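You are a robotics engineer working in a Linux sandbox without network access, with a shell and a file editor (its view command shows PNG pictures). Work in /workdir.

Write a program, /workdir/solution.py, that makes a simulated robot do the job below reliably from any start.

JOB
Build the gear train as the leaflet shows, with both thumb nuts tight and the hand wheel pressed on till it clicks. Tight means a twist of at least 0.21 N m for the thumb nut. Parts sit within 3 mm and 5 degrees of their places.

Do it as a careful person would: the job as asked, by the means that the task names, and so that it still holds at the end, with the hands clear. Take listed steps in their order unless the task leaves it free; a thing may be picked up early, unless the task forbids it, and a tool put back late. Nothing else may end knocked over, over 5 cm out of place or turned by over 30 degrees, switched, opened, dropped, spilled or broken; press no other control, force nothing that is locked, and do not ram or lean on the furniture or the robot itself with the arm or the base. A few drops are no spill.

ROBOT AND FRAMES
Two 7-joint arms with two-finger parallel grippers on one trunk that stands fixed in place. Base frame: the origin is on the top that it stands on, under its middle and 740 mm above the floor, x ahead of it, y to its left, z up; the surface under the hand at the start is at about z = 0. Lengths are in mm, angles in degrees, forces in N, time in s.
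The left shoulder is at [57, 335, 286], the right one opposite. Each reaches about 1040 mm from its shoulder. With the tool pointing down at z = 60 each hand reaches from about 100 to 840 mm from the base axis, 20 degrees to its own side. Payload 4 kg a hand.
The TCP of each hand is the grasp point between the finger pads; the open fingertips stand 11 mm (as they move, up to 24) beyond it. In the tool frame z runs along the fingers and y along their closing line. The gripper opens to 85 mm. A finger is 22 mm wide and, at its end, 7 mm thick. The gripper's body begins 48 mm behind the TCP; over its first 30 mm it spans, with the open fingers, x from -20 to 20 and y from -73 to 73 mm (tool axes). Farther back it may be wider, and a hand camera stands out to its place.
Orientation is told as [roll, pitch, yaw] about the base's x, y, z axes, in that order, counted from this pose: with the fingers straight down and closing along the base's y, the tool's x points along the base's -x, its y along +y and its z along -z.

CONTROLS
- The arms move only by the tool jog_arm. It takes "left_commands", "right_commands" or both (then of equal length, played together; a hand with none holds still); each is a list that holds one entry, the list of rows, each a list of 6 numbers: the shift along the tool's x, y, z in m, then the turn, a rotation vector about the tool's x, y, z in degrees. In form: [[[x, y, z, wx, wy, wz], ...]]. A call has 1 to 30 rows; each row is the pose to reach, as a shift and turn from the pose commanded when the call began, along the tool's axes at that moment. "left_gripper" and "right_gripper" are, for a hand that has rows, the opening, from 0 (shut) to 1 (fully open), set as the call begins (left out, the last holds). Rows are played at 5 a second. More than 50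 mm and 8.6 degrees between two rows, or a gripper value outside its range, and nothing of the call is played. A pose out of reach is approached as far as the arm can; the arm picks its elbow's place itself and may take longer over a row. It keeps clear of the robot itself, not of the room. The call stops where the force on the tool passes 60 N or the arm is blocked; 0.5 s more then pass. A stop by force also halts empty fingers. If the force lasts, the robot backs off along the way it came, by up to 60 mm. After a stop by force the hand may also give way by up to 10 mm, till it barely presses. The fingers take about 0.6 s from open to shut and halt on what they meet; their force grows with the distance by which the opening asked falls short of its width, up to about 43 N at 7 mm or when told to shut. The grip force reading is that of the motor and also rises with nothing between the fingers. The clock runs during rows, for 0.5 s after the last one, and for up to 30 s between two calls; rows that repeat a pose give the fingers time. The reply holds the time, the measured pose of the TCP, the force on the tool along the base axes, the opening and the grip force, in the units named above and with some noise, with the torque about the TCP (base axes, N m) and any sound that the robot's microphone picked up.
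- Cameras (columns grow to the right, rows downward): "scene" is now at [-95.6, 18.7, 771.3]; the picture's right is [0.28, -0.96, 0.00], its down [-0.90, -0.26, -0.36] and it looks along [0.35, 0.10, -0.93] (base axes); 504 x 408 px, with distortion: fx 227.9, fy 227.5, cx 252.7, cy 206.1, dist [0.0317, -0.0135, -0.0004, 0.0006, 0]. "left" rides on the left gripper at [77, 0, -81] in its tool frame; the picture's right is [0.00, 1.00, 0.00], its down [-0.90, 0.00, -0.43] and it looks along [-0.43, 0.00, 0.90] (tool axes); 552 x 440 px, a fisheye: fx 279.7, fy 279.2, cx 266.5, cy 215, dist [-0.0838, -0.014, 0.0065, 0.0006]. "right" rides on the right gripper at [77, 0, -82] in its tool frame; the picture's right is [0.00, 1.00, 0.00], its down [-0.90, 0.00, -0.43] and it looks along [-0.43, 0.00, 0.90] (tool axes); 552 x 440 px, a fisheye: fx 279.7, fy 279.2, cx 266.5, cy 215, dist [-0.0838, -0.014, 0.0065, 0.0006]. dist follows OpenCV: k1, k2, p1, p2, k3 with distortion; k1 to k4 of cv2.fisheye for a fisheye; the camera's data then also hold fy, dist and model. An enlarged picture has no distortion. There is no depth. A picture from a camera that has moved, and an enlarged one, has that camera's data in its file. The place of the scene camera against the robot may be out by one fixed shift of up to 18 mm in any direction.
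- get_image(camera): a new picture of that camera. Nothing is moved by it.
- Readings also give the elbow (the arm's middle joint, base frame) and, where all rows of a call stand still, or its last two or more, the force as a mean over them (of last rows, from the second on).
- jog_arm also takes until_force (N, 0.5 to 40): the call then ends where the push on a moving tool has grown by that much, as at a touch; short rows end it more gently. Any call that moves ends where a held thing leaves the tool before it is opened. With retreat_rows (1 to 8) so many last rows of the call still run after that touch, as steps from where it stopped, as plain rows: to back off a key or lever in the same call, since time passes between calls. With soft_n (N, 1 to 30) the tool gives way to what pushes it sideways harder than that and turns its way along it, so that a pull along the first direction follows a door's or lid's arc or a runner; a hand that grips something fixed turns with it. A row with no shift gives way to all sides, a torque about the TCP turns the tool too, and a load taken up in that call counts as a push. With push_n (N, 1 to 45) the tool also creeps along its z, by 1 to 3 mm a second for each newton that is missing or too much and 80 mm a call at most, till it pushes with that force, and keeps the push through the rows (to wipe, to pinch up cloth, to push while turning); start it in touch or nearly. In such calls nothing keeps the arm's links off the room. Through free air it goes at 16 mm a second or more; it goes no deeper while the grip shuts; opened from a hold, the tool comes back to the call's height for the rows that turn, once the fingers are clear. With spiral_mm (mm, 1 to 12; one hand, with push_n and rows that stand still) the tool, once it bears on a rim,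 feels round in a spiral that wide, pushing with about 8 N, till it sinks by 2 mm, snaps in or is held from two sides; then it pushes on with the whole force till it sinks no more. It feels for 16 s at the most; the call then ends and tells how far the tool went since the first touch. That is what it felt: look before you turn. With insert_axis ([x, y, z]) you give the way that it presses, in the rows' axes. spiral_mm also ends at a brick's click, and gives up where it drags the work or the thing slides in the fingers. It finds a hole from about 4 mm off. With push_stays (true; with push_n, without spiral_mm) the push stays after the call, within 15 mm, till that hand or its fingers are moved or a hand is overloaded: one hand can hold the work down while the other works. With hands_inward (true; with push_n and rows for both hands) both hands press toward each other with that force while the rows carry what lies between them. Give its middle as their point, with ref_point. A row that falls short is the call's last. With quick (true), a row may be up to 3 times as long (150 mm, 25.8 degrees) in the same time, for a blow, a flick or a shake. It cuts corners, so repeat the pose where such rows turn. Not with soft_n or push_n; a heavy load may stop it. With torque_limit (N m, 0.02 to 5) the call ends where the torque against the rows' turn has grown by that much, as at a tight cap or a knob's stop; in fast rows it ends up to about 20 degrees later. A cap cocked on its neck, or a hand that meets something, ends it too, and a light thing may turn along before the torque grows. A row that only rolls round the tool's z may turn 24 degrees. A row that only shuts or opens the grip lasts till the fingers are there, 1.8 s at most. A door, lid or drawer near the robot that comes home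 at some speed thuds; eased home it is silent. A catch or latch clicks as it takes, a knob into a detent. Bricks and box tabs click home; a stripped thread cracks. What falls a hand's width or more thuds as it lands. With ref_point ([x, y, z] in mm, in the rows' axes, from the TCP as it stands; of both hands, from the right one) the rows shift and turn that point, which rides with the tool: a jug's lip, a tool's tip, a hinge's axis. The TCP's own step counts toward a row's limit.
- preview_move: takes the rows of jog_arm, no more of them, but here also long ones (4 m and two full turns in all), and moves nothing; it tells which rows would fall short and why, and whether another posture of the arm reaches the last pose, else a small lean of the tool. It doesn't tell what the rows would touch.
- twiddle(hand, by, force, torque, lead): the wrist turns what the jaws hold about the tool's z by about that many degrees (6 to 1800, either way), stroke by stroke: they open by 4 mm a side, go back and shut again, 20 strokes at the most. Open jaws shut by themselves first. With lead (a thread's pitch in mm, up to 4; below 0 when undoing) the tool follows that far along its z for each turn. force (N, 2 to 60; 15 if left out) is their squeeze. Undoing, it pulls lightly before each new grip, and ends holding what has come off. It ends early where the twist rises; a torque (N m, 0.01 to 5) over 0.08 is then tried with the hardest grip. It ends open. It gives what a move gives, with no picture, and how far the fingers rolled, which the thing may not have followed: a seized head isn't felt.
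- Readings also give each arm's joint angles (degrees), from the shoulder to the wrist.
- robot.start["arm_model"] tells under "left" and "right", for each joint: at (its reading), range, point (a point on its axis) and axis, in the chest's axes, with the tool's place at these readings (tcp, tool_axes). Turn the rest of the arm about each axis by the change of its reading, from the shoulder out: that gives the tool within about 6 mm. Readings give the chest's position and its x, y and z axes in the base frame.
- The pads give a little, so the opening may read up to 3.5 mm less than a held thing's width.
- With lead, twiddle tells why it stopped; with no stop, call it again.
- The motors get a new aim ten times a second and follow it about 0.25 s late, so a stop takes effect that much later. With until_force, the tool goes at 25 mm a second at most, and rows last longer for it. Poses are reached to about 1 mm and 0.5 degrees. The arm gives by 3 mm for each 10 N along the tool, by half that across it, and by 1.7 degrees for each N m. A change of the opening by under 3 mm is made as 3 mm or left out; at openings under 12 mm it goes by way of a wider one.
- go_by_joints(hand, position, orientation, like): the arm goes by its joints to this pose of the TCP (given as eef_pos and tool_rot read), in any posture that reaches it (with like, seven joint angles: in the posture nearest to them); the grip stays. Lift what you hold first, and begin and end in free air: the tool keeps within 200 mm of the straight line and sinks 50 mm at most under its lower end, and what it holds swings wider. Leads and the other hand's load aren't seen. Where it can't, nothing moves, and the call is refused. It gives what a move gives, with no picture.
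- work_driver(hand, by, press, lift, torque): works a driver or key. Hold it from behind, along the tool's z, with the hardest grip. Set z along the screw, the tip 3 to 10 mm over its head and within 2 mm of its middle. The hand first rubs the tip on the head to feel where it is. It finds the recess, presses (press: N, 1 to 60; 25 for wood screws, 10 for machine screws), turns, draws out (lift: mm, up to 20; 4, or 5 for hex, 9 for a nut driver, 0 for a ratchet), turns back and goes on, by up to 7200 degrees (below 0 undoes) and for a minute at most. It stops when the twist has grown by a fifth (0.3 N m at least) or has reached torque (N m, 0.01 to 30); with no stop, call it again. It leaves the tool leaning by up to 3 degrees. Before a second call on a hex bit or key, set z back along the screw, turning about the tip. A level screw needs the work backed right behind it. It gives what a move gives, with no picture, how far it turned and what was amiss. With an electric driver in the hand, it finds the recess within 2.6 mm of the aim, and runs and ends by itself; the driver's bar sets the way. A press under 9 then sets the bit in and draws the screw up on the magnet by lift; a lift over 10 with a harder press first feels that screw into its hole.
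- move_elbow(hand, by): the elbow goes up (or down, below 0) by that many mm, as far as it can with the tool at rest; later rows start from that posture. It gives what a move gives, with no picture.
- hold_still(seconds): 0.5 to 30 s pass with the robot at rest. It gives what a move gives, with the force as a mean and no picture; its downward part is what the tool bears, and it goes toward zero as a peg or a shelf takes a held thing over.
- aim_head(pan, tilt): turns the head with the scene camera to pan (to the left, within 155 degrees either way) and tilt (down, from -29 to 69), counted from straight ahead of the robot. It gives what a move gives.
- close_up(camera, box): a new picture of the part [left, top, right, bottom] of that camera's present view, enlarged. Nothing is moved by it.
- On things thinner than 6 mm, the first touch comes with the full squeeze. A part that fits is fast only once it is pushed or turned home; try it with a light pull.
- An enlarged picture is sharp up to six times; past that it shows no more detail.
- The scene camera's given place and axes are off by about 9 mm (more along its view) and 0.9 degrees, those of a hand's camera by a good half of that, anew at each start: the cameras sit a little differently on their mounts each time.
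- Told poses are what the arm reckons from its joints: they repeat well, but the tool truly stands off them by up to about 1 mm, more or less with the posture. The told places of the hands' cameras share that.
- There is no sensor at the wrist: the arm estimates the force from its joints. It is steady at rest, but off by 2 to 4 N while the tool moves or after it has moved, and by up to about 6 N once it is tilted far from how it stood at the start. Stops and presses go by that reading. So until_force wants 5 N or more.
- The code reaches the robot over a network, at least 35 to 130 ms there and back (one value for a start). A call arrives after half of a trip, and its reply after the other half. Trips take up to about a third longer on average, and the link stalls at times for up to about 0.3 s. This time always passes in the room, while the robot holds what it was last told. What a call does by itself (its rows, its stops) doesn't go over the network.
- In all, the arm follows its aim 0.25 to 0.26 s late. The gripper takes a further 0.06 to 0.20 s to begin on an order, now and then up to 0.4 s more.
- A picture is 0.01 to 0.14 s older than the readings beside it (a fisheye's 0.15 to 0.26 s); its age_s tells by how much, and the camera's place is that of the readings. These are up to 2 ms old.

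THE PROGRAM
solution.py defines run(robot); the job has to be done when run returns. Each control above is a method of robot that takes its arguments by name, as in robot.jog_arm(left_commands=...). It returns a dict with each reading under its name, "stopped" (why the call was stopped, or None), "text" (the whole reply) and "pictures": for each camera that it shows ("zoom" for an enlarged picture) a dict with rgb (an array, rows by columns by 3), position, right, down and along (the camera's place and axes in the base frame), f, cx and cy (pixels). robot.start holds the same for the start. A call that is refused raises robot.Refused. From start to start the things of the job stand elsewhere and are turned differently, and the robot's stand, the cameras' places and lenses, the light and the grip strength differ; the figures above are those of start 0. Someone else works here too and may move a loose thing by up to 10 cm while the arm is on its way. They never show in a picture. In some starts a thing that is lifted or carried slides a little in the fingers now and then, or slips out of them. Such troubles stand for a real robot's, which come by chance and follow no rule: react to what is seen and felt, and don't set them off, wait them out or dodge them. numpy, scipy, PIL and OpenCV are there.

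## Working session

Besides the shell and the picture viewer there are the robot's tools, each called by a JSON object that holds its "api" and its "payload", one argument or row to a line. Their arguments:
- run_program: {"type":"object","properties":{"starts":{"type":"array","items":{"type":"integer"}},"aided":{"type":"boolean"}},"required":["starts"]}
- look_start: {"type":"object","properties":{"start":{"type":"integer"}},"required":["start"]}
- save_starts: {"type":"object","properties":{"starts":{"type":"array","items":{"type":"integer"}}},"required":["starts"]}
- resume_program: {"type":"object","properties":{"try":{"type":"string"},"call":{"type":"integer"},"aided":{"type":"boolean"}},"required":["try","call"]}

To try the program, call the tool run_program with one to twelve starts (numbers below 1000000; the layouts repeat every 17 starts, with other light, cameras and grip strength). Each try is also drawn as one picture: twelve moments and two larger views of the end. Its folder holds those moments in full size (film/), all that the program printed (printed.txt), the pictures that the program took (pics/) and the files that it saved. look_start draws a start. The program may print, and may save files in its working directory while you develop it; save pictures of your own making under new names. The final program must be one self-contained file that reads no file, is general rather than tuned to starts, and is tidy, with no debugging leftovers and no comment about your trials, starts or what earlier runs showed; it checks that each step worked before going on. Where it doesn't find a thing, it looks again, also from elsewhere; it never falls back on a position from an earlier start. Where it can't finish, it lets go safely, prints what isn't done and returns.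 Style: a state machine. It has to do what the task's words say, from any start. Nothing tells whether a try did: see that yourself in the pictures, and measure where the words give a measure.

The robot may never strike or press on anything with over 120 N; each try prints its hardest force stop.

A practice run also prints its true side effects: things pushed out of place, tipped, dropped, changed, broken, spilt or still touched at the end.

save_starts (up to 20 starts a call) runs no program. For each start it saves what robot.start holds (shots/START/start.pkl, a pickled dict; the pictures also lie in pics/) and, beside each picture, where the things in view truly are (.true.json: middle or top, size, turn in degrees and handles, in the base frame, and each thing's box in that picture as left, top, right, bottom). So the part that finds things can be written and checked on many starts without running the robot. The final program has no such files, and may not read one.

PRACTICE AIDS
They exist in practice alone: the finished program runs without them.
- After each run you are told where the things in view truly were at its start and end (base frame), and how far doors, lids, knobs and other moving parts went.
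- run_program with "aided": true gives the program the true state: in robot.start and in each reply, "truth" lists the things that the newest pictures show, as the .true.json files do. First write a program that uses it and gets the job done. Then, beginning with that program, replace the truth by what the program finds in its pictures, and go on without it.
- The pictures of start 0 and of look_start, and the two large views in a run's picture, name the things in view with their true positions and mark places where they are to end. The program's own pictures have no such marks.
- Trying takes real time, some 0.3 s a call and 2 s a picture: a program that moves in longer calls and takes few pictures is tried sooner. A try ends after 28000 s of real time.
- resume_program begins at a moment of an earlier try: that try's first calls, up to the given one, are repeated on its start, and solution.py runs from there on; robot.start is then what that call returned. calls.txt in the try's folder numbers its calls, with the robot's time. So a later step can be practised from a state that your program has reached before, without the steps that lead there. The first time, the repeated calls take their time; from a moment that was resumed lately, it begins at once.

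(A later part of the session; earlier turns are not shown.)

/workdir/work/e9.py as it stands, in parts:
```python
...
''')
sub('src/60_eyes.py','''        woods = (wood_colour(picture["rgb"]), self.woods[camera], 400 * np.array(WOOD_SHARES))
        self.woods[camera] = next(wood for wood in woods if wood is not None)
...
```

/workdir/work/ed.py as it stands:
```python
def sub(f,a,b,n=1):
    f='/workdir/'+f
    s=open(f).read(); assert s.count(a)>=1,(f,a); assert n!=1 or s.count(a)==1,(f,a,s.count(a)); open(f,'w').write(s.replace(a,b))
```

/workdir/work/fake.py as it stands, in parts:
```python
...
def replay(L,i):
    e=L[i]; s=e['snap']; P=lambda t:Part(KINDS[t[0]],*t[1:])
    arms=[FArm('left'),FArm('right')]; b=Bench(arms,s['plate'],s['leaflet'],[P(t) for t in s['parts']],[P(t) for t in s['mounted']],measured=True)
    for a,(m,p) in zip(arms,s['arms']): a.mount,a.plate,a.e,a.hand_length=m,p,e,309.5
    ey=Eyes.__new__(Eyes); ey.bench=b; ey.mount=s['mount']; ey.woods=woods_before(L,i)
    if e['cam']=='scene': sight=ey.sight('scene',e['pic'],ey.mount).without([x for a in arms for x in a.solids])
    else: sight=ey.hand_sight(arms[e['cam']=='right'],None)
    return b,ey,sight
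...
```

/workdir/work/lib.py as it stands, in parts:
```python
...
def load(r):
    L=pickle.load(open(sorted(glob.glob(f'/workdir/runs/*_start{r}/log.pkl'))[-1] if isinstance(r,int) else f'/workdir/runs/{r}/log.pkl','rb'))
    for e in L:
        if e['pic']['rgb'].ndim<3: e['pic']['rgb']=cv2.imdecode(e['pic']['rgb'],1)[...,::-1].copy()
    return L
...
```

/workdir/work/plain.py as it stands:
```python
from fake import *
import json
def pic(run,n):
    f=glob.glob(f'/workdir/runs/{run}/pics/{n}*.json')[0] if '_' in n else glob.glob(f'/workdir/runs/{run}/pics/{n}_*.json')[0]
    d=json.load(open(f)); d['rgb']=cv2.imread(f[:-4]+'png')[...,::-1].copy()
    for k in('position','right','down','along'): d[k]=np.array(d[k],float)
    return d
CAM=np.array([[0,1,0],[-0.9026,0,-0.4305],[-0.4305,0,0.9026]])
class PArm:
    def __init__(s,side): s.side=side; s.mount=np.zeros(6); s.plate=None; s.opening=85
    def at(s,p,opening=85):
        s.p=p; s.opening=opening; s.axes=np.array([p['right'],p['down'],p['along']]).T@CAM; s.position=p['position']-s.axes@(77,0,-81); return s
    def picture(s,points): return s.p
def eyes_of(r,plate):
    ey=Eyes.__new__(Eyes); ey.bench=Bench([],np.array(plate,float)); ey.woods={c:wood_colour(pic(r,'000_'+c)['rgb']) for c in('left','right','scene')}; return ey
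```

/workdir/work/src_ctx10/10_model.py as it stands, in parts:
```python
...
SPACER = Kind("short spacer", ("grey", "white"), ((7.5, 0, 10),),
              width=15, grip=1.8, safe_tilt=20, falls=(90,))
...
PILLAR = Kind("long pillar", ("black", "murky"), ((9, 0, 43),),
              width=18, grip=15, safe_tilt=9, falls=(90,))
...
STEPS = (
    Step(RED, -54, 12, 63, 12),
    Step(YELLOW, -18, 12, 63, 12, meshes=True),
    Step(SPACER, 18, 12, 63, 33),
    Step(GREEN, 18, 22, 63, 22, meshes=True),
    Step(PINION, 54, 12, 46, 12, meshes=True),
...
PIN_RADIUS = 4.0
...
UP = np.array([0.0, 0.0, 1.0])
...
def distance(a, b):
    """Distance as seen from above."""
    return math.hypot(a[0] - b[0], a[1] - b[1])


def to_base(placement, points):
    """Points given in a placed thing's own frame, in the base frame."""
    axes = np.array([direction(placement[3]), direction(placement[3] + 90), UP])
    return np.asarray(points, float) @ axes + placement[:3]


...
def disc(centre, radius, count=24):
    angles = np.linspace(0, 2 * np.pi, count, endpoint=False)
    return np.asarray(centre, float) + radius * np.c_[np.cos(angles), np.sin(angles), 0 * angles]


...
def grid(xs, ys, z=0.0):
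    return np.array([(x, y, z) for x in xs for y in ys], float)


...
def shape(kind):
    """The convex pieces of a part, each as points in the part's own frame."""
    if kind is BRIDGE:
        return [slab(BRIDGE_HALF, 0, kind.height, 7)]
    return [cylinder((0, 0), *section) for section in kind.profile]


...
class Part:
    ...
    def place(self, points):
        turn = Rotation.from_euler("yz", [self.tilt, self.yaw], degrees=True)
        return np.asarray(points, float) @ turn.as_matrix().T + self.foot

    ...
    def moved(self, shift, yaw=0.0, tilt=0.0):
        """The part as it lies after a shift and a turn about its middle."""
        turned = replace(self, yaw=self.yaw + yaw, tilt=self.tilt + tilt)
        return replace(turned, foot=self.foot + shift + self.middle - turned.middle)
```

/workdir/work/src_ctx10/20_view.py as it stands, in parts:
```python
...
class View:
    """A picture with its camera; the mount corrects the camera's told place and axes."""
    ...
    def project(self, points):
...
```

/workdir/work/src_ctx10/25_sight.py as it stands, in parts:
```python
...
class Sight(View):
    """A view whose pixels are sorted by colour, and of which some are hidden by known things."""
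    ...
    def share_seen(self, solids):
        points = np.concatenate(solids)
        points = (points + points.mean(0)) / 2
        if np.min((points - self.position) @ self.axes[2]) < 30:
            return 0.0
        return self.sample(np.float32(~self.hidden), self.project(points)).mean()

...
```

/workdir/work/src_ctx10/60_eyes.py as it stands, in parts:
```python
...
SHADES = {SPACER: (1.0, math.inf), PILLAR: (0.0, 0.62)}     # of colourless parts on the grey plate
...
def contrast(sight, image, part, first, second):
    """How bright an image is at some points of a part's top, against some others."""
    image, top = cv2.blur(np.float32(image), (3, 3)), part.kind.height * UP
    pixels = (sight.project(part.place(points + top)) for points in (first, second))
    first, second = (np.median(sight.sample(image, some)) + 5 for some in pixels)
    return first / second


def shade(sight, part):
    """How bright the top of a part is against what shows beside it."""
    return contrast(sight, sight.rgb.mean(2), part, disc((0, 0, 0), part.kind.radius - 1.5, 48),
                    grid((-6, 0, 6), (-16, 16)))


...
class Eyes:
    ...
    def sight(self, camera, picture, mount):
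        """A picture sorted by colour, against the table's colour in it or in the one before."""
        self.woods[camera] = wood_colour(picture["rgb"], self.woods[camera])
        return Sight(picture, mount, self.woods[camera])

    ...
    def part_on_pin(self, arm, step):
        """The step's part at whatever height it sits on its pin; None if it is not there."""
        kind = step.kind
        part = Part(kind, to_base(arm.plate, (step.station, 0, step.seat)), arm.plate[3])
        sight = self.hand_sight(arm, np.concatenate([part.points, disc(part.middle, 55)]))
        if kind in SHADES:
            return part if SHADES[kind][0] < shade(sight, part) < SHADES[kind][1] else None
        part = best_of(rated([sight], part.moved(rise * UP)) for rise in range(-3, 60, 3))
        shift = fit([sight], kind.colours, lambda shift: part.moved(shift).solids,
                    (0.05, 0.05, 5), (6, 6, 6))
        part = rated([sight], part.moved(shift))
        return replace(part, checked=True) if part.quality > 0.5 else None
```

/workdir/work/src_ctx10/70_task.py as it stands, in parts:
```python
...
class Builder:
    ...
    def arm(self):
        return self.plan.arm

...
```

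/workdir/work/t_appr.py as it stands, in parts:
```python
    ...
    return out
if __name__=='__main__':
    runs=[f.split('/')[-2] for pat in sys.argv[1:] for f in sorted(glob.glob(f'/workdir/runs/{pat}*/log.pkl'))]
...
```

View /workdir/work/m.png

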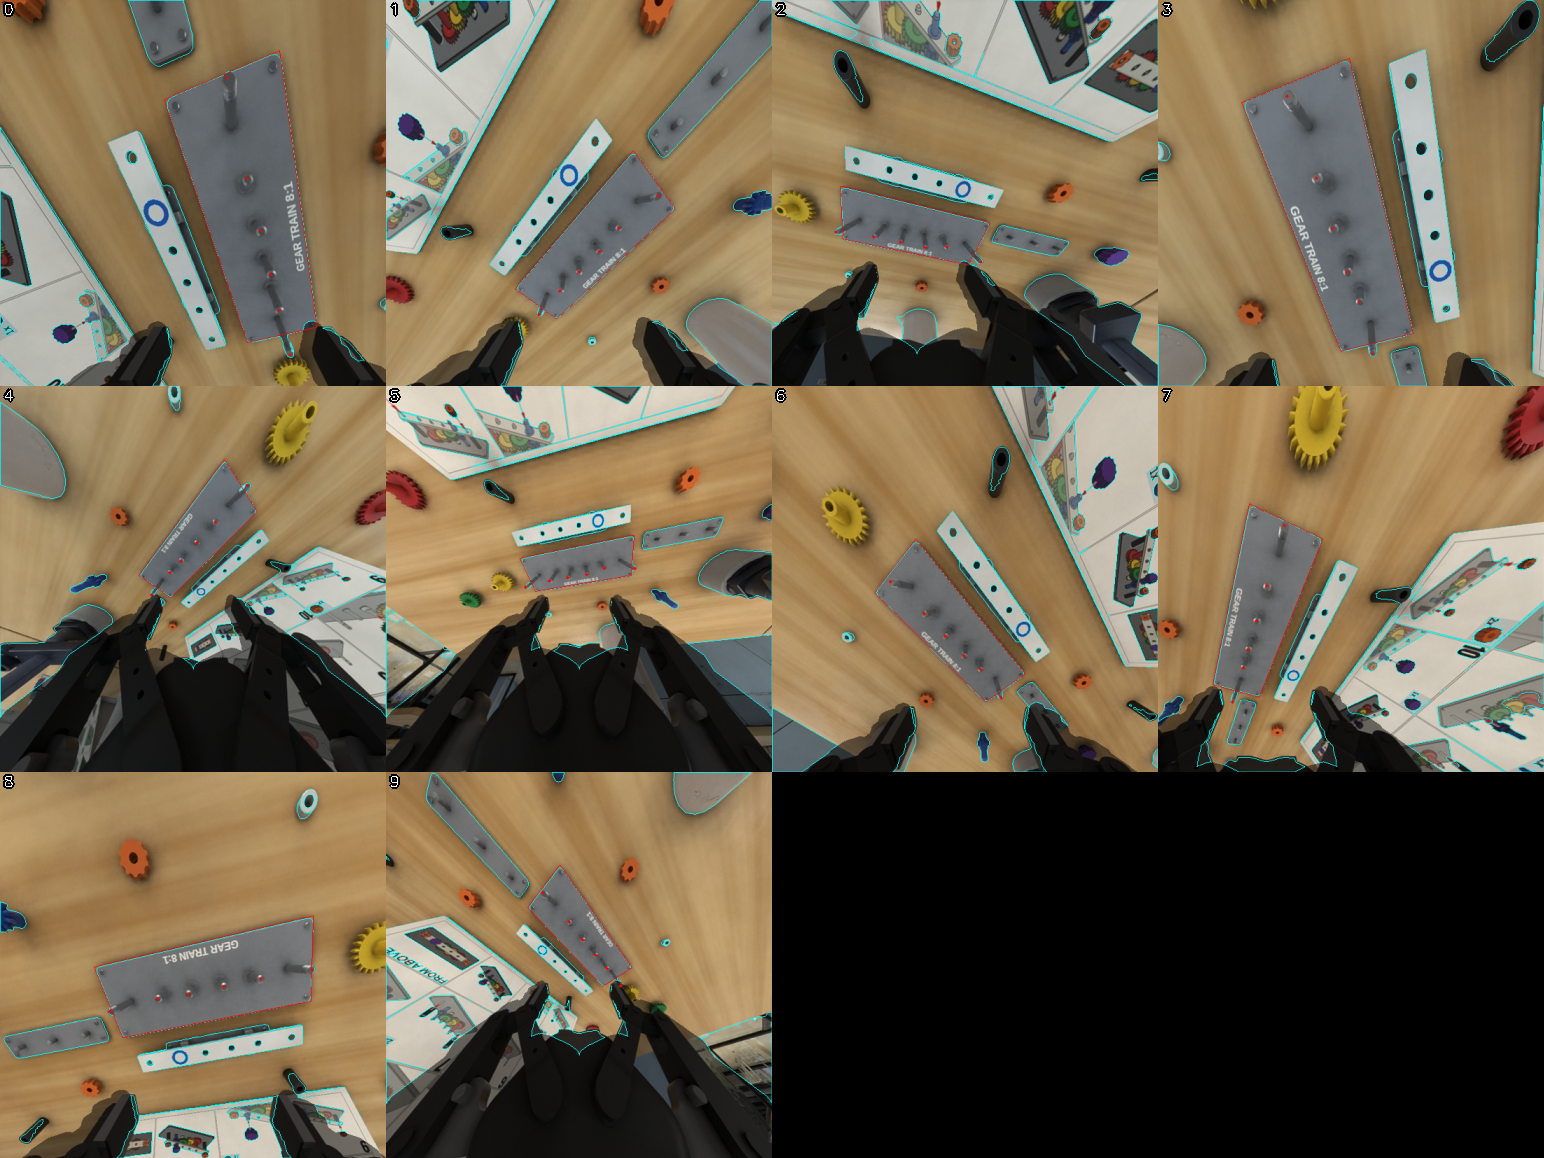

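```bash
cd /workdir/work && ls ../runs/*/log.pkl | wc -l; cat > t_sh.py <<'EOF'
from fake import *
from multiprocessing import Pool
def one(r):
    try: L=load(r)
    except Exception: return []
    out=[]
    if not L or 'snap' not in L[0]: return []
    for i,e in enumerate(L):
        if e['state']!='inspect' or not e['truth']: continue
        st=STEPS[e['step']]
        b,ey,s=replay(L,i); arm=b.arms[e['cam']=='right']
        for kind,station,seat in ((SPACER,18,12),(PILLAR,-98,10),(PILLAR,98,10)):
            if abs(station-st.station)>45 or e['step']>(2 if kind is SPACER else 6): continue
            part=Part(kind,to_base(arm.plate,(station,0,seat)),arm.plate[3])
            px=s.project(part.place(grid((-9,9),(-19,19),kind.height)))
            if px.min()<0 or (px.max(0)>s.rgb.shape[1::-1]).any() or s.share_seen(part.solids)<.95: continue
            there=any(t['name']==kind.name and distance(t['centre'],part.foot)<5 for t in e['truth'])
            out.append(dict(r=r,i=i,kind=kind.name,there=there,own=station==st.station,pic=dict(e['pic']),mount=arm.mount,foot=part.foot,yaw=part.yaw,wood=ey.woods[e['cam']]))
    return out
if __name__=='__main__':
    runs=[f.split('/')[-2] for f in sorted(glob.glob('/workdir/runs/*/log.pkl'))]
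    with Pool(4) as p: R=sum(p.map(one,runs),[])
    pickle.dump(R,open('shade_set.pkl','wb'))
    from collections import Counter
    print(Counter((x['kind'],x['there'],x['own']) for x in R))
EOF
nproc; time timeout 560 python3 t_sh.py
```

```text
116
2
Counter({('long pillar', True, True): 133, ('long pillar', False, False): 107, ('short spacer', False, False): 85, ('short spacer', True, True): 70, ('short spacer', True, False): 4, ('long pillar', False, True): 3, ('short spacer', False, True): 1})
real	1m32.315s
user	2m51.733s
sys	0m4.649s
```

```bash
cd /workdir/work && cat > t_sh2.py <<'EOF'
from plain import *
R=pickle.load(open('shade_set.pkl','rb'))
R.append(dict(r='254',i=0,kind='long pillar',there=True,own=True,pic=pic('040_start254','320'),mount=np.array([-3.59,0.65,5.68,0.15,-0.17,-0.57]),foot=to_base(np.array([300.52,192.69,0.,-134.38]),(98,0,10)),yaw=-134.38))
def ring(s,part,r,img):
    top=part.kind.height*UP
    beside=np.median(map_coordinates(img,s.project(part.place(grid((-6,0,6),(-16,16))+top)).T[::-1],order=1))+5
    return (np.median(map_coordinates(img,s.project(part.place(disc((0,0,0),r,48)+top)).T[::-1],order=1))+5)/beside
for x in R:
    s=View(x['pic'],x['mount']); k=KINDS[x['kind']]; part=Part(k,x['foot'],x['yaw']); img=cv2.blur(np.float32(s.rgb.mean(2)),(3,3))
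    x['old']=ring(s,part,k.radius-1.5,img); x['mid']=ring(s,part,(k.radius+4.25)/2,img)
    sh=[np.zeros(3),*disc((0,0,0),2,8)]
    f=min if k is PILLAR else max
    x['sh']=f(ring(s,part.moved(d),k.radius-1.5,img) for d in sh)
    x['sh2']=f(ring(s,part.moved(d),k.radius-1.5,img) for d in grid((-3,-1,1,3),(-3,-1,1,3)))
for k in('long pillar','short spacer'):
  for th in(True,False):
    for m in('old','mid','sh','sh2'):
        v=np.array([x[m] for x in R if x['kind']==k and x['there']==th]); print(k,th,m,np.sort(v)[:4],np.median(v).round(2),np.sort(v)[-4:])
for x in R:
    if x['there'] and (x['old']>.56 if x['kind']=='long pillar' else x['old']<1.15) or x['own'] and not x['there']: print(x['r'],x['i'],x['kind'],x['there'],x['old'],x['sh'],x['sh2'])
EOF
python3 t_sh2.py
```

```text
long pillar True old [0.24 0.26 0.26 0.26] 0.33 [0.46 0.5  0.56 0.69]
long pillar True mid [0.24 0.25 0.25 0.26] 0.32 [0.39 0.39 0.4  0.41]
long pillar True sh [0.24 0.26 0.26 0.26] 0.32 [0.38 0.39 0.39 0.42]
long pillar True sh2 [0.25 0.25 0.26 0.27] 0.33 [0.38 0.4  0.41 0.43]
long pillar False old [0.82 0.82 0.83 0.83] 0.86 [0.92 0.94 0.97 1.36]
long pillar False mid [0.82 0.82 0.82 0.82] 0.86 [0.93 0.93 0.97 1.38]
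long pillar False sh [0.79 0.79 0.79 0.79] 0.83 [0.89 0.9  0.95 1.14]
long pillar False sh2 [0.74 0.75 0.76 0.76] 0.81 [0.89 0.89 0.93 1.08]
short spacer True old [0.8  0.85 0.88 0.9 ] 1.29 [1.5  1.5  1.51 1.53]
short spacer True mid [0.79 0.85 0.88 0.89] 1.28 [1.49 1.49 1.5  1.51]
short spacer True sh [0.86 0.93 0.94 0.95] 1.29 [1.5  1.51 1.52 1.53]
short spacer True sh2 [0.9  0.93 0.95 0.97] 1.27 [1.58 1.58 1.61 1.62]
short spacer False old [0.75 0.76 0.76 0.76] 0.8 [0.85 0.85 0.86 0.86]
short spacer False mid [0.74 0.76 0.76 0.76] 0.79 [0.85 0.85 0.85 0.86]
short spacer False sh [0.79 0.79 0.79 0.8 ] 0.83 [0.88 0.89 0.9  0.9 ]
short spacer False sh2 [0.83 0.83 0.83 0.83] 0.87 [0.9  0.91 0.92 0.93]
025_start154 150 short spacer False 0.7912642 0.85134345 0.86160445
032_start189 46 short spacer True 0.85295004 0.95378745 0.928008
032_start190 48 short spacer True 0.79640615 0.8647972 0.90411264
032_start191 60 short spacer True 0.8960472 0.9256567 0.95321476
032_start192 36 short spacer True 0.8831926 0.94451225 0.9666035
039_start243 169 long pillar False 0.9715521 0.9484933 0.9270296
039_start249 67 long pillar False 1.3561019 1.1390066 1.0804988
039_start250 119 long pillar False 0.8383557 0.8356277 0.83208686
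254 0 long pillar True 0.6909051 0.33504257 0.33668327
```

```bash
cd /workdir/work && cat d.sh; grep -c "" ../runs/039_start248/detail.txt; cat ../runs/039_start248/printed.txt; ./d.sh 039_start248 "not on its pin" 32 3 1 220
```

```text
#!/bin/bash
# d.sh RUN PATTERN before after [nth] [width]
f=/workdir/runs/$1/detail.txt; n=$(grep -n "$2" $f | sed -n "${5:-1}p" | cut -d: -f1)
sed -n "$((n-$3)),$((n+$4))p" $f | grep -v "${X:-preview\|move_elbow\|parked}" | sed "s/{'[a-z]*_gripper': [0-9.]*}//; s/  */ /g; s/the force on the tool changed.*commanded p/TOUCH/" | cut -c1-${6:-180}
1624
DROP red gear at [-120.   16.  136.]
E DROP yellow gear at [-17. -18. 144.]
yellow gear: it is not on its pin
E DROP short spacer at [-97.  72. 124.]
S E E S E S E E S E S E E S E S E S E short spacer: it is nowhere to be seen
S FAILED short spacer
E E DROP green gear at [-19. -40. 143.]
E green gear: no arm can take the green gear
M green gear: the fingers closed to 46.0 mm
E M green gear: the right arm was stopped in row 5 (right hand): the held thing left the tool
E green gear: the right arm fell short
green gear: the right arm fell short
green gear: the right arm fell short
green gear: the right arm fell short
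FAILED green gear
E DROP long pillar at [ 98.   0. 136.]
thumb nut: it is not on its pin
E E E R DROP hand wheel at [119.  33. 128.]
S E hand wheel: the right arm fell short
E R E calls 1255 elbow 305.8 cpu 94
INSPECT red gear cpu 10
 pic 34 left
FIND yellow gear cpu 10
CHOOSE_GRASP yellow gear cpu 10
 122 221.4 l [339. 161.9 128.3 45. 0.4] w29.2/0 F[-1.2 1.9 1.2] | [233.0, 219.0, 20.0] rel [ -35.3 -116.1 107.2] tilt 0 z [0.0, 40.0]
 123 224.9 l [393. 376.9 319.1 80.4 -0. ] w85.2/0 F[-1.9 2.1 0.4] | [233.0, 219.0, 20.0] rel [-182.4 -130.4 299.6] tilt 0 z [0.0, 40.0]
 124 228.3 l [125.9 694.5 320.7 79.9 -0. ] w85.2/0 F[-2.2 1.6 0.5] | [233.0, 219.0, 20.0] rel [-449.3 189.4 300.4] tilt 0 z [0.0, 40.0]
 plan right [234.2 217.6 0. ] [434.7 0. 22. 15. 16. 0. 0. ] 44 None
APPROACH yellow gear cpu 10
 128 236.2 r [ 501.8 -444.8 321.5 -13.8 0.4] w30.8/0 F[-2.1 -0.5 1.2] | [233.0, 219.0, 20.0] rel [-421.5 -580.5 298.6] tilt 0 z [0.0, 40.0]
 129 240.0 r [457.7 5.1 321.8 41.9 -0.1] w30.8/0 F[0.7 0.7 1.1] | [233.0, 219.0, 20.0] rel [ -23.9 -309.3 301.8] tilt 0 z [0.0, 40.0]
 130 243.8 r [235.2 218.6 129.2 74.8 0.3] w30.8/0 F[-1.2 0.5 1.9] | [233.0, 219.0, 20.0] rel [ -0.8 -2. 109.2] tilt 0 z [0.0, 40.0]
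 pic 35 right
 133 246.1 r [233.8 218.2 123.1 74.8 -0.1] w30.8/0 F[-0.5 -0.5 1.1] | [233.0, 219.0, 20.0] rel [ 0.7 -1.2 103.1] tilt 0 z [0.0, 40.0]
 134 249.3 r [233.7 218.3 75.5 74.8 -0.1] w30.8/0 F[-1.4 1.6 3. ] {'until_force': 9.0} | [233.0, 219.0, 20.0] rel [ 0.6 -1. 55.5] tilt 0 z [0.0, 40.0]
 pic 36 right
 part yellow gear [234.1 218. 0. ] yaw -0 tilt -0 q 0.93 | err [ 1.1 -1. 0. ] tilt 0
GRASP yellow gear cpu 11
 137 251.7 r [233.7 218.4 75.7 74.8 -0.1] w30.8/0 F[-1.4 1.6 3.1] | [233.0, 219.0, 20.0] rel [ 0.5 -0.9 55.7] tilt 0 z [0.0, 40.0]
 138 254.1 r [233.5 217.7 46.4 74.8 -0.1] w30.8/0 F[-1.1 -1.6 2.1] {'until_force': 9.0} | [233.0, 219.0, 20.0] rel [ 1.2 -0.9 26.4] tilt 0 z [0.0, 40.0]
 139 255.7 r [233.5 217.7 46.5 74.3 -0.1] w14.0/38 F[ 0.5 -1.3 2.8] | [233.0, 219.0, 20.0] rel [ 1.2 -0.9 26.5] tilt 0 z [0.0, 40.0]
 140 257.4 r [234. 217. 143.9 74.3 -0.1] w14.0/38 F[-1.3 1.1 -0.9] | [234.0, 218.0, 114.0] rel [ 1. -0.3 29.9] tilt 0 z [94.0, 134.0]
 141 259.3 r [300.7 149.2 144.8 49.7 -0.1] w14.0/38 F[1.3 1.6 0.5] | [300.0, 150.0, 114.0] rel [ 0.2 -0.9 30.8] tilt 0 z [94.0, 134.0]
 142 261.9 r [313.9 134.8 144.6 44.5 -0. ] w24.8/0 F[-1.7 1. 1.5] | [190.0, 104.0, 24.0] rel [-110. -64.7 120.7] tilt 25 z [-9.0, 57.0]
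DROP
RECOVER yellow gear cpu 11
INSPECT yellow gear cpu 11
 pic 37 right
SETBACK it is not on its pin
RECOVER yellow gear cpu 11
TAKE_STOCK yellow gear cpu 11
 145 267.6 r [313.2 135. 319.6 -80.3 0.1] w85.2/0 F[-1.5 0.9 1.3] | [190.0, 104.0, 24.0] rel [ 9.3 128.2 294.9] tilt 25 z [-9.0, 57.0]
```

```bash
cd /workdir/work && time timeout 570 python3 t_insp.py 026 027 033 036 038 039 2>&1 | tail -40
```

```text
multiprocessing.pool.RemoteTraceback: 
"""
Traceback (most recent call last):
  File "/workdir/work/t_insp.py", line 5, in one
    if 'snap' not in L[0]: return []
                     ~^^^
IndexError: list index out of range
"""

The above exception was the direct cause of the following exception:

Traceback (most recent call last):
  File "/workdir/work/t_insp.py", line 17, in <module>
    with Pool(4) as p: R=sum(p.map(one,runs),[])
                             ~~~~~^^^^^^^^^^
IndexError: list index out of range
real	1m39.714s
user	3m6.265s
sys	0m2.523s
```

```bash
cd /workdir/work && ./d.sh 039_start248 "not on its pin" 22 45 2 200
```

```text
 948 1862.7 r [253.2 -82.1 124.1 44.7 -0.1] w27.2/38 F[-1.7 0.9 0.7] | [254.0, -81.0, 106.0] rel [ 1.4 -0.2 18.1] tilt 0 z [98.0, 113.0]
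CARRY thumb nut cpu 82
 949 1865.8 r [370.6 191. 124.1 44.7 0.5] w27.2/38 F[-1. 1.1 1.4] | [371.0, 193.0, 106.0] rel [ 1.5 -1.1 18.1] tilt 0 z [99.0, 114.0]
ALIGN thumb nut cpu 82
 950 1866.7 r [371.8 191.3 106. 44.2 -0.3] w27.2/38 F[-0.8 1.5 1.4] | [372.0, 193.0, 88.0] rel [ 1.4 -1.1 18. ] tilt 0 z [80.0, 96.0]
SEAT thumb nut cpu 82
 951 1868.3 r [372.1 191.4 97.5 44.2 -0.3] w27.2/37 F[0.7 2.2 3.4] {'until_force': 9.0} row 5 (right hand): TOUCH | [372.0, 193.0, 80.0] rel [ 1.1 -1.2 17.5] tilt 0 z [72.0, 87.0]
 952 1880.7 r [368.4 190.1 94.1 44. 1.4] w27.2/38 F[-0.5 0.8 3.2] {'push_n': 10.0, 'spiral_mm': 3} stopped in row 5 (right hand): it sank and bears again, or is hel ['the right tool went since the fir
TIGHTEN thumb nut cpu 82
 953 1882.5 r [368.5 190.1 94.1 44. 1.4] w44.0/0 F[-0.4 1. 2.1] | [467.0, 165.0, 13.0] rel [51.4 86.8 82.1] tilt 90 z [-6.0, 32.0]
 954 1883.5 r [371.2 190.8 91.6 44.5 -0.1] w44.0/0 F[-1.7 -0.8 1.5] | [467.0, 165.0, 13.0] rel [50.4 85.8 78.2] tilt 90 z [-6.0, 32.0]
 955 1884.9 r [371.2 190.9 91.8 44.5 -0.1] w44.0/0 F[-1.6 -0.8 1.5] | [467.0, 165.0, 13.0] rel [50.3 85.9 78.4] tilt 90 z [-6.0, 32.0]
 956 1886.1 r [371. 191.6 127.4 44.5 -0.2] w44.0/0 F[-2.2 0.3 1.1] | [467.0, 165.0, 13.0] rel [ 50.2 85.9 114.5] tilt 90 z [-6.0, 32.0]
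 957 1888.0 r [371.1 191.4 127.6 44.5 -0.3] w0.0/30 F[-2. -0.2 0.6] | [467.0, 165.0, 13.0] rel [ 50.5 85.6 114.6] tilt 90 z [-6.0, 32.0]
 958 1888.9 r [371.2 191.4 128.6 44.5 0.1] w0.0/31 F[-1.6 0.1 2.6] | [467.0, 165.0, 13.0] rel [ 49.6 86.4 115.4] tilt 90 z [-6.0, 32.0]
 959 1891.1 r [371.4 190.3 100.8 44.5 -0. ] w0.0/30 F[-2.1 2.3 3. ] {'until_force': 9.0} | [467.0, 165.0, 13.0] rel [50.5 85.4 87.5] tilt 90 z [-6.0, 32.0]
DRAW_BACK thumb nut cpu 82
 960 1892.6 r [371.4 191.3 125.5 44.5 0.1] w0.0/31 F[-1.7 0.2 1.3] | [467.0, 165.0, 13.0] rel [ 49.6 86.2 112.3] tilt 90 z [-6.0, 32.0]
 961 1893.6 r [371. 190.8 137.8 44.5 0.3] w0.0/31 F[-2.7 0.5 0.6] | [467.0, 165.0, 13.0] rel [ 49.7 85.3 125.4] tilt 90 z [-6.0, 32.0]
 962 1895.4 r [371.1 190.8 137.7 44.5 0.3] w44.5/0 F[-2.7 0.5 0.6] | [467.0, 165.0, 13.0] rel [ 49.7 85.2 125.3] tilt 90 z [-6.0, 32.0]
INSPECT thumb nut cpu 82
 pic 233 right
SETBACK it is not on its pin
RECOVER thumb nut cpu 82
TAKE_STOCK thumb nut cpu 82
 965 1901.3 r [392.4 164.6 320.3 -80.1 -0.2] w84.8/0 F[-0.6 0.5 1.2] | [467.0, 165.0, 13.0] rel [ 13.5 -75.2 306.9] tilt 90 z [-6.0, 32.0]
 966 1905.7 r [ 546. -384.3 323.1 -80.1 0.2] w84.8/0 F[0.4 0.1 1.7] | [467.0, 165.0, 13.0] rel [-555.8 -16.1 308.2] tilt 90 z [-6.0, 32.0]
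 967 1910.6 r [ 126.2 -695.1 320.4 -80. 0.2] w84.8/0 F[-1.1 -1.1 0.8] | [87.0, -27.0, 8.0] rel [-665.8 -76.3 310.3] tilt 0 z [0.0, 15.0]
 pic 234 scene
 pic 235 scene
 pic 236 scene
 pic 237 scene
 pic 238 scene
 pic 239 scene
 part green gear [ 84.7 261.1 -0. ] yaw 0 tilt -0 q 0.97 checked | err [ 2.7 -0.9 -0. ] tilt 0
 part thumb nut [ 86.8 -25.6 -0. ] yaw 0 tilt 0 q 0.99 | err [-0.2 1.4 -0.5] tilt 0
 part hand wheel [ 199.5 -105.8 -0. ] yaw 0 tilt 0 q 0.98 | err [ 0.5 1.2 -0. ] tilt 0
 part thumb nut [459.9 155.9 13. ] yaw 48 tilt 90 q 0.99 | err [-2.1 -3.5 -0. ] tilt 90
FIND thumb nut cpu 83
EXAMINE thumb nut cpu 83
 976 1917.7 l [160. 679.4 311.2 169.3 0.1] w85.2/0 F[-2. 0.9 -3. ] | [467.0, 165.0, 13.0] rel [-397.7 -447.4 299.1] tilt 90 z [-6.0, 32.0]
 977 1921.7 l [394.3 486.3 247.5 49.4 0.2] w85.2/0 F[-0.5 1.2 -1.1] | [467.0, 165.0, 13.0] rel [-197.5 265.1 232.9] tilt 90 z [-6.0, 32.0]
 978 1925.7 l [401.2 178.2 184.3 -70.7 0.1] w85.2/0 F[-2.2 2.5 -1.7] | [467.0, 165.0, 13.0] rel [ 33.9 -57.1 171.6] tilt 90 z [-6.0, 32.0]
 979 1929.4 l [ 211.7 -22.4 128.2 -175.8 -0. ] w85.2/0 F[-0.6 0.8 0.1] | [87.0, -27.0, 8.0] rel [124.7 5. 120.2] tilt 0 z [0.0, 15.0]
 pic 240 left
 982 1934.2 l [173.6 8.9 128. -85.9 0.1] w85.2/0 F[-2.5 1.4 -1.2] | [87.0, -27.0, 8.0] rel [ 29.4 88.7 120.2] tilt 0 z [0.0, 15.0]
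 pic 241 left
 985 1939.0 l [142.5 -27.7 128.3 4.4 -0.1] w84.8/0 F[-0.9 -0.5 -0.3] | [87.0, -27.0, 8.0] rel [-55.1 -4.3 120.4] tilt 0 z [0.0, 15.0]
 pic 242 left
 part thumb nut [459.9 155.9 13. ] yaw 48 tilt 90 q 0.99 | err [-2.1 -3.5 -0. ] tilt 90
 part thumb nut [ 86.3 -26.8 0. ] yaw -0 tilt 0 q 0.98 checked | err [-0.7 0.2 -0.5] tilt 0
FIND thumb nut cpu 84
CHOOSE_GRASP thumb nut cpu 84
 plan left [ 86.3 -26.8 0. ] [299.7 -20. 2.5 28. 16. 0. 0. ] -75 [131.3 123.8 0. ]
APPROACH thumb nut cpu 84
 988 1944.2 l [ 88. -31.2 127.4 -60. -19.9] w43.5/0 F[-1.2 0.5 0.7] | [87.0, -27.0, 8.0] rel [ 36.8 -1. 113.7] tilt 0 z [0.0, 15.0]
 pic 243 left
 991 1946.5 l [ 88.7 -30.2 122.8 -60.4 -19.9] w43.5/0 F[-1.8 -0.1 0.2] | [87.0, -27.0, 8.0] rel [ 35.7 -0.1 109.2] tilt 0 z [0.0, 15.0]
 992 1949.9 l [ 88.8 -30.1 71.5 -60.4 -19.9] w43.5/0 F[-3. 1.8 0. ] {'until_force': 9.0} | [87.0, -27.0, 8.0] rel [18.2 0. 60.9] tilt 0 z [0.0, 15.0]
 pic 244 left
 part thumb nut [459.9 155.9 13. ] yaw 48 tilt 90 q 0.99 | err [-2.1 -3.5 -0. ] tilt 90
 part thumb nut [ 86. -26.3 0. ] yaw 0 tilt 0 q 0.99 checked | err [-1. 0.7 -0.5] tilt 0
GRASP thumb nut cpu 84
 995 1952.2 l [ 87.7 -30.3 71.6 -60.4 -19.9] w43.5/0 F[-1.9 1.1 0.5] | [87.0, -27.0, 8.0] rel [18.6 -1. 60.9] tilt 0 z [0.0, 15.0]
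 996 1953.2 l [ 88.9 -30.3 71.6 -60.4 -19.9] w43.5/0 F[-1.4 1.6 0.6] | [87.0, -27.0, 8.0] rel [18.1 0. 61.1] tilt 0 z [0.0, 15.0]
```

```bash
cd /workdir/work && sed -i "s/if 'snap' not in L\[0\]/if not L or 'snap' not in L[0]/" t_insp.py && time timeout 570 python3 t_insp.py 026 027 033 036 038 039 2>&1 | tail -40 | cut -c1-200
```

```text
('033_start197', 49, 'thumb nut', np.float64(3.8240853513946718), -0.5, np.float64(0.904429769236477), None)
('033_start199', 47, 'thumb nut', np.float64(3.76164661428146), -0.5, np.float64(0.9120250267053258), None)
('033_start200', 69, 'thumb nut', np.float64(3.239230131675072), -0.5, np.float64(0.9040767386091128), None)
('033_start201', 28, 'yellow gear', np.float64(3.718922156985819), 0.0, np.float64(0.842697218362478), None)
('033_start201', 49, 'thumb nut', np.float64(2.859428638492602), -0.5, np.float64(0.9407652120467117), None)
('033_start202', 52, 'bearing bridge', np.float64(-5.341409398003577), 0.0, np.float64(0.9813016333480482), None)
('033_start204', 49, 'thumb nut', np.float64(4.586873220873372), -0.5, np.float64(0.8585242487354954), None)
('036_start228', 106, 'long pillar', np.float64(0.0), None, 1.0, np.float32(0.3029712))
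('036_start229', 84, 'yellow gear', np.float64(3.716406745902596), 0.0, np.float64(0.8639406982305117), None)
('036_start231', 191, 'thumb nut', np.float64(12.667018826271317), 7.5, np.float64(0.8505532296650717), None)
('036_start234', 158, 'long pillar', np.float64(0.0), None, 1.0, np.float32(0.27030122))
('036_start234', 161, 'bearing bridge', np.float64(-0.34265150655576804), None, np.float64(0.9888652266504412), None)
('036_start234', 175, 'thumb nut', np.float64(9.005235407070131), None, np.float64(0.9539468496175381), None)
('036_start234', 194, 'thumb nut', np.float64(8.555184855287564), None, np.float64(0.9445264548209152), None)
('036_start234', 197, 'hand wheel', np.float64(1.544161069632196), None, np.float64(0.974206823946021), None)
('036_start240', 53, 'yellow gear', np.float64(3.5475371645776974), 0.0, np.float64(0.9132052567688816), None)
('036_start241', 263, 'thumb nut', np.float64(11.57301107753716), 7.5, np.float64(0.864150123170555), None)
('039_start242', 71, 'yellow gear', np.float64(3.385372188268015), 0.0, np.float64(0.8478565943813382), None)
('039_start242', 124, 'long pillar', np.float64(0.0), None, 1.0, np.float32(0.32720962))
('039_start242', 127, 'bearing bridge', np.float64(-4.69348556163979), None, np.float64(0.9819059492982961), None)
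('039_start242', 130, 'thumb nut', np.float64(9.85367932934966), None, np.float64(0.9022769690182904), None)
('039_start242', 133, 'thumb nut', np.float64(8.246635270244155), None, np.float64(0.956897883516144), None)
('039_start242', 142, 'thumb nut', np.float64(8.810368141081824), None, np.float64(0.9629742264122253), None)
('039_start243', 51, 'yellow gear', np.float64(3.992159117140787), 0.0, np.float64(0.8591571778227094), None)
('039_start243', 201, 'thumb nut', np.float64(11.354414664378936), 7.5, np.float64(0.8992481203007519), None)
('039_start244', 48, 'yellow gear', np.float64(4.277477273107095), 0.0, np.float64(0.8422865193456651), None)
('039_start244', 179, 'hand wheel', np.float64(-11.07873660790824), -7.0, np.float64(0.8977378370003098), None)
('039_start244', 188, 'hand wheel', np.float64(-13.684847329794025), -7.0, np.float64(0.9193108245492001), None)
('039_start244', 197, 'hand wheel', np.float64(-15.284717235861734), None, np.float64(0.8815557808248413), None)
('039_start244', 206, 'hand wheel', np.float64(-20.07713681875218), None, np.float64(0.7346384681337526), None)
('039_start244', 215, 'hand wheel', np.float64(-19.584822694938325), None, np.float64(0.845329410528528), None)
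('039_start245', 43, 'yellow gear', np.float64(3.9994817198660826), 0.0, np.float64(0.8612832664965366), None)
('039_start245', 115, 'green gear', np.float64(0.0563487147661661), None, np.float64(0.915723540955402), None)
('039_start245', 145, 'blue pinion', np.float64(0.8334011665957206), None, np.float64(0.9366271317285424), None)
('039_start245', 186, 'long pillar', np.float64(0.0), None, 1.0, np.float32(0.4646603))
('039_start246', 154, 'thumb nut', np.float64(13.394966386774115), 7.5, np.float64(0.854488053383081), None)
('039_start248', 49, 'yellow gear', np.float64(3.0069908428687597), 0.0, np.float64(0.8618025978148727), None)
('039_start249', 53, 'yellow gear', np.float64(4.2007035924206235), 0.0, np.float64(0.8606801441780285), None)
('039_start250', 161, 'bearing bridge', np.float64(-8.318321789688696), 0.0, np.float64(0.9756755867153813), None)
('039_start250', 167, 'thumb nut', np.float64(10.941408505702611), 7.5, np.float64(0.8701086147894659), None)
real	1m43.423s
user	3m13.236s
sys	0m3.296s
```

```bash
cd /workdir/work && cat > t_set.py <<'EOF'
from fake import *
from multiprocessing import Pool
def one(r):
    try: L=load(r)
    except Exception: return []
    out=[]
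    if not L or 'snap' not in L[0]: return []
    for i,e in enumerate(L):
        if e['state']!='inspect' or not e['truth'] or r[:3] in('030','031','032'): continue
        st=STEPS[e['step']]
        if st.kind in SHADES: continue
        b,ey,s=replay(L,i); arm=b.arms[e['cam']=='right']
        pin=to_base(arm.plate,(st.station,0,0))
        T=[t for t in e['truth'] if t['name']==st.kind.name and distance(t['centre'],pin)<5]
        p=ey.part_on_pin(arm,st)
        out.append(dict(r=r,i=i,step=e['step'],tz=T[0]['centre'][2]-st.kind.height/2-st.seat if T else None,z=p and p.foot[2]-st.seat,q=p and p.quality,
            pic=dict(e['pic'],rgb=cv2.imencode('.jpg',e['pic']['rgb'],[1,98])[1]) if e['step']<5 else None,read=e['read'],cam=e['cam'],mount=arm.mount,plate=arm.plate,wood=ey.woods[e['cam']]))
    return out
if __name__=='__main__':
    runs=[f.split('/')[-2] for f in sorted(glob.glob('/workdir/runs/*/log.pkl'))]
    with Pool(2) as p: R=sum(p.map(one,runs),[])
    pickle.dump(R,open('insp_set.pkl','wb'))
    for k in (0,1,3,4,7,8,9,10):
        g=[x for x in R if x['step']==k and x['z'] is not None and x['tz'] is not None]
        e=np.sort([x['z']-x['tz'] for x in g]); q=np.sort([x['q'] for x in g])
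        print(STEPS[k].kind.name,len(g),'err',e[:3],e.mean().round(1),e.std().round(1),e[-3:],'q',q[:3], 'missed',sum(x['step']==k and x['z'] is None and x['tz'] is not None for x in R))
EOF
time timeout 570 python3 t_set.py
```

```text
red gear 83 err [-1.87 -1.61 -1.59] 0.5 1.0 [2.37 2.75 3.26] q [0.83 0.84 0.84] missed 0
yellow gear 82 err [-0.19  0.29  0.41] 2.4 1.1 [4.28 4.28 4.63] q [0.84 0.84 0.84] missed 0
green gear 72 err [-1.49 -1.07 -0.94] 0.6 0.9 [2.7  2.71 2.95] q [0.91 0.91 0.91] missed 0
blue pinion 70 err [-1.41 -1.22 -0.92] 0.5 0.8 [1.92 2.05 2.12] q [0.84 0.87 0.87] missed 0
bearing bridge 56 err [-8.32 -8.07 -7.7 ] -0.4 2.5 [2.18 2.6  5.87] q [0.9  0.94 0.96] missed 0
thumb nut 52 err [-8.82 -8.72 -0.27] 1.8 2.5 [4.6  5.09 6.03] q [0.86 0.88 0.89] missed 0
thumb nut 49 err [0.   0.01 0.56] 2.3 1.5 [5.17 5.5  5.89] q [0.84 0.85 0.85] missed 0
hand wheel 52 err [-6.68 -4.08 -1.94] 0.9 1.5 [2.38 2.54 2.76] q [0.9  0.92 0.93] missed 0
real	2m13.329s
user	3m38.817s
sys	0m2.638s
```

```bash
cd /workdir/work && cat ed.py && python3 - <<'EOF'
from ed import sub
sub('src/60_eyes.py','''def shade(sight, part):
    """How bright the top of a part is against what shows beside it."""
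    return contrast(sight, sight.rgb.mean(2), part, disc((0, 0, 0), part.kind.radius - 1.5, 48),
                    grid((-6, 0, 6), (-16, 16)))
''','''def shows_shade(sight, part):
    """Whether the top of a colourless part stands out from the plate, at its place or nearly."""
    darkest, brightest = SHADES[part.kind]
    image, beside = sight.rgb.mean(2), grid((-6, 0, 6), (-16, 16))
    rings = (disc(shift, (part.kind.radius + PIN_RADIUS) / 2, 48) for shift in disc(0 * UP, 2, 8))
    return any(darkest < contrast(sight, image, part, ring, beside) < brightest for ring in rings)
''')
sub('src/60_eyes.py','''            return part if SHADES[kind][0] < shade(sight, part) < SHADES[kind][1] else None''','''            return part if shows_shade(sight, part) else None''')
EOF
cat > t_sh3.py <<'EOF'
from plain import *
R=[x for x in pickle.load(open('shade_set.pkl','rb')) if x['r'][:3]!='032']
R.append(dict(r='254',i=0,kind='long pillar',there=True,own=True,pic=pic('040_start254','320'),mount=np.array([-3.59,0.65,5.68,0.15,-0.17,-0.57]),foot=to_base(np.array([300.52,192.69,0.,-134.38]),(98,0,10)),yaw=-134.38))
class V(View): sample=Sight.sample
from collections import Counter
C=Counter()
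for x in R:
    s=V(x['pic'],x['mount']); k=KINDS[x['kind']]; part=Part(k,x['foot'],x['yaw'])
    for e in (0,2,3):
        for d in disc(0*UP,e,4 if e else 1):
            C[x['kind'],x['there'],e,shows_shade(s,part.moved(d))==x['there']]+=1
for k in sorted(C): print(k,C[k])
EOF
python3 t_sh3.py; sed -i 's/sh=shade(s,Part.*$/sh=None/' t_insp.py
```

```text
def sub(f,a,b,n=1):
    f='/workdir/'+f
    s=open(f).read(); assert s.count(a)>=1,(f,a); assert n!=1 or s.count(a)==1,(f,a,s.count(a)); open(f,'w').write(s.replace(a,b))
('long pillar', False, 0, True) 110
('long pillar', False, 2, True) 440
('long pillar', False, 3, True) 440
('long pillar', True, 0, True) 134
('long pillar', True, 2, True) 536
('long pillar', True, 3, False) 1
('long pillar', True, 3, True) 535
('short spacer', False, 0, True) 86
('short spacer', False, 2, True) 344
('short spacer', False, 3, True) 344
('short spacer', True, 0, True) 70
('short spacer', True, 2, True) 280
('short spacer', True, 3, True) 280
```

```bash
cd /workdir/work && cat t_exam.py t_drop.py; for s in 243 245 247; do echo == $s; cat ../runs/039_start$s/printed.txt; done
```

```text
from fake import *
import itertools as it
def groups(L):
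    for st,g in it.groupby(range(len(L)),key=lambda i:(L[i]['state'],str(L[i]['snap']['part']))):
        if st[0]=='examine': yield list(g)
def run_one(L,g):
    b,ey,s=replay(L,g[0]); t=L[g[0]]['snap']['part']; part=[p for p in b.parts if p.kind.name==t[0] and distance(p.foot,t[1])<1][0]
    sights=[replay(L,i)[2] for i in g]; owns=[ey.focus(s,part.kind,but=part) for s in sights]; old=list(b.parts); t0=time.time(); ey.examine(part,sights)
    new=[p for p in b.parts if p not in old]
    return part,new[0] if new else None,sights,owns,time.time()-t0
if __name__=='__main__':
  ims=[];labs=[]
  for r in sys.argv[1:]:
    L=load(int(r) if r.isdigit() else r); seen=set()
    for g in groups(L):
        t=L[g[0]]['snap']['part']; T=[x for i in g for x in L[i]['truth'] or [] if x['name']==t[0]]
        if not T: continue
        x=min(T,key=lambda x:distance(x['centre'],t[1]))
        if tuple(x['centre']) in seen: continue
        seen.add(tuple(x['centre']))
        part,p,sights,owns,dt=run_one(L,g)
        if p is None: print(r,g,t[0],'LOST',x['centre'],x['tilt']); bad=True
        else:
            e=p.place((0,0,p.kind.height/2))-x['centre']; tt=x['tilt'] if p.kind not in(PILLAR,SPACER) else min(x['tilt'],180-x['tilt']); pt=p.tilt if p.kind not in(PILLAR,SPACER) else min(p.tilt,180-p.tilt)
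            bad=np.linalg.norm(e)>3 or abs(pt-tt)>6 or p.quality<.8
            print(r,g[0],len(g),t[0],f'tilt {p.tilt:.0f}/{x["tilt"]} q {p.quality:.2f} err',e.round(1),f'{dt:.1f}s','<<<'*int(bad))
        if bad:
            for s,o in zip(sights[:3],owns): ims.append(crop(s,o,part.kind,np.array(x['centre']),[(p or part,(0,255,0) if p else (0,0,255))],45,260)); labs.append(f'{r} {g[0]}')
  if ims: montage(ims[:36],'/workdir/work/m.png',6,1,labs)
# crops of where the n-th DROP of a run landed:  t_drop.py RUN:n[:k] ...
from lib import *
import re
ims=[];lab=[]
for a in sys.argv[1:]:
    run_,n,*k=a.split(':'); n=int(n); k=int(k[0]) if k else 2
    d=sorted(glob.glob(f'/workdir/runs/*_start{run_}'))[-1]
    T=open(d+'/detail.txt').read().split('\nDROP\n')[n]
    kind=re.match(r'RECOVER (.*) cpu',T).group(1)
    pics=[int(x) for x in re.findall(r'pic (\d+)',T)]
    L=load(d.split('/')[-1]); got=0
    before=[np.array(t['centre'],float) for e in L[:pics[0]] for t in e['truth'] or [] if t['name']==kind]
    scene=0
    for i in pics:
        e=L[i]
        ts=[t for t in e['truth'] or [] if t['name']==kind and all(np.linalg.norm(b-t['centre'])>3 for b in before)]
        if not ts: continue
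        c=np.array(ts[0]['centre'],float)
        m=e['snap']['mount'] if e['cam']=='scene' else e['snap']['arms'][e['cam']=='right'][0]
        v=Sight(e['pic'],m,np.array([150,120,80.]))
        px=v.project(c); s=v.scale(c); H,W=v.rgb.shape[:2]
        if not(20*s<px[0]<W-20*s and 20*s<px[1]<H-20*s) or e['state']=='inspect': continue
        if e['cam']=='scene':
            if scene: continue
            scene=1
        r=int(55*s); M=np.float32([[125/r,0,125-px[0]*125/r],[0,125/r,125-px[1]*125/r]])
        ims.append(cv2.warpAffine(v.rgb[...,::-1].copy(),M,(250,250))); lab.append(f"{run_} {i} {e['cam']}"); got+=1
        if got==1: print(run_,kind,i,to_local(e['snap']['plate'],c).round(),'tilt',ts[0]['tilt'])
        if got==k: break
montage(ims,'m.png',6,1.0,lab)
== 243
DROP red gear at [-129.   60.  136.]
E M E M E R E short spacer: the fingers closed to 0.0 mm
S E E DROP green gear at [-95.  57. 144.]
E Rt green gear: the fingers met something on the way down
E green gear: the fingers met something on the way down
E Rt green gear: the fingers met something on the way down
E Rt green gear: the fingers met something on the way down
E green gear: the fingers met something on the way down
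E Rt green gear: the fingers met something on the way down
FAILED green gear
E SLIDE blue pinion align [ 0.4 -1.9 -0.8] 0
DROP long pillar at [-83.  11. 137.]
long pillar: it is not on its pin
E E R DROP long pillar at [ 97.   0. 137.]
S DROP thumb nut at [120.  60. 124.]
E Rt DROP hand wheel at [ 50. -18. 128.]
hand wheel: it is not on its pin
E R E R E calls 1031 elbow 399.0 cpu 74
== 245
DROP red gear at [-82.   3. 136.]
red gear: it is not on its pin
E R E DROP short spacer at [-47.  31. 124.]
S E S E short spacer: it is nowhere to be seen
S FAILED short spacer
E DROP green gear at [ 18.  -0. 143.]
DROP blue pinion at [ 88.  10. 164.]
blue pinion: it is not on its pin
E M E M E R E DROP long pillar at [-86.  14. 137.]
long pillar: it is not on its pin
E E long pillar: it is not on its pin
E long pillar: the right arm fell short
E R E S E S E long pillar: it is nowhere to be seen
S FAILED long pillar
Not done: long pillar, bearing bridge, thumb nut, thumb nut, hand wheel
calls 1060 elbow 337.1 cpu 98
== 247
DROP red gear at [-55. -19. 137.]
red gear: it is not on its pin
E DROP yellow gear at [-36.   2. 144.]
yellow gear: it is not on its pin
E R Rt E DROP short spacer at [-34. -27. 124.]
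E R E short spacer: no arm can take the short spacer
short spacer: no arm can take the short spacer
short spacer: no arm can take the short spacer
short spacer: no arm can take the short spacer
short spacer: no arm can take the short spacer
short spacer: no arm can take the short spacer
short spacer: no arm can take the short spacer
short spacer: no arm can take the short spacer
FAILED short spacer
E DROP green gear at [-23.  15. 143.]
green gear: it is not on its pin
E M E R E E R DROP long pillar at [ 13.  89. 137.]
E E long pillar: no arm can take the long pillar
long pillar: no arm can take the long pillar
long pillar: no arm can take the long pillar
long pillar: no arm can take the long pillar
long pillar: no arm can take the long pillar
long pillar: no arm can take the long pillar
long pillar: no arm can take the long pillar
long pillar: no arm can take the long pillar
long pillar: no arm can take the long pillar
long pillar: no arm can take the long pillar
FAILED long pillar
Not done: long pillar, bearing bridge, thumb nut, thumb nut, hand wheel
calls 783 elbow 362.9 cpu 78
```

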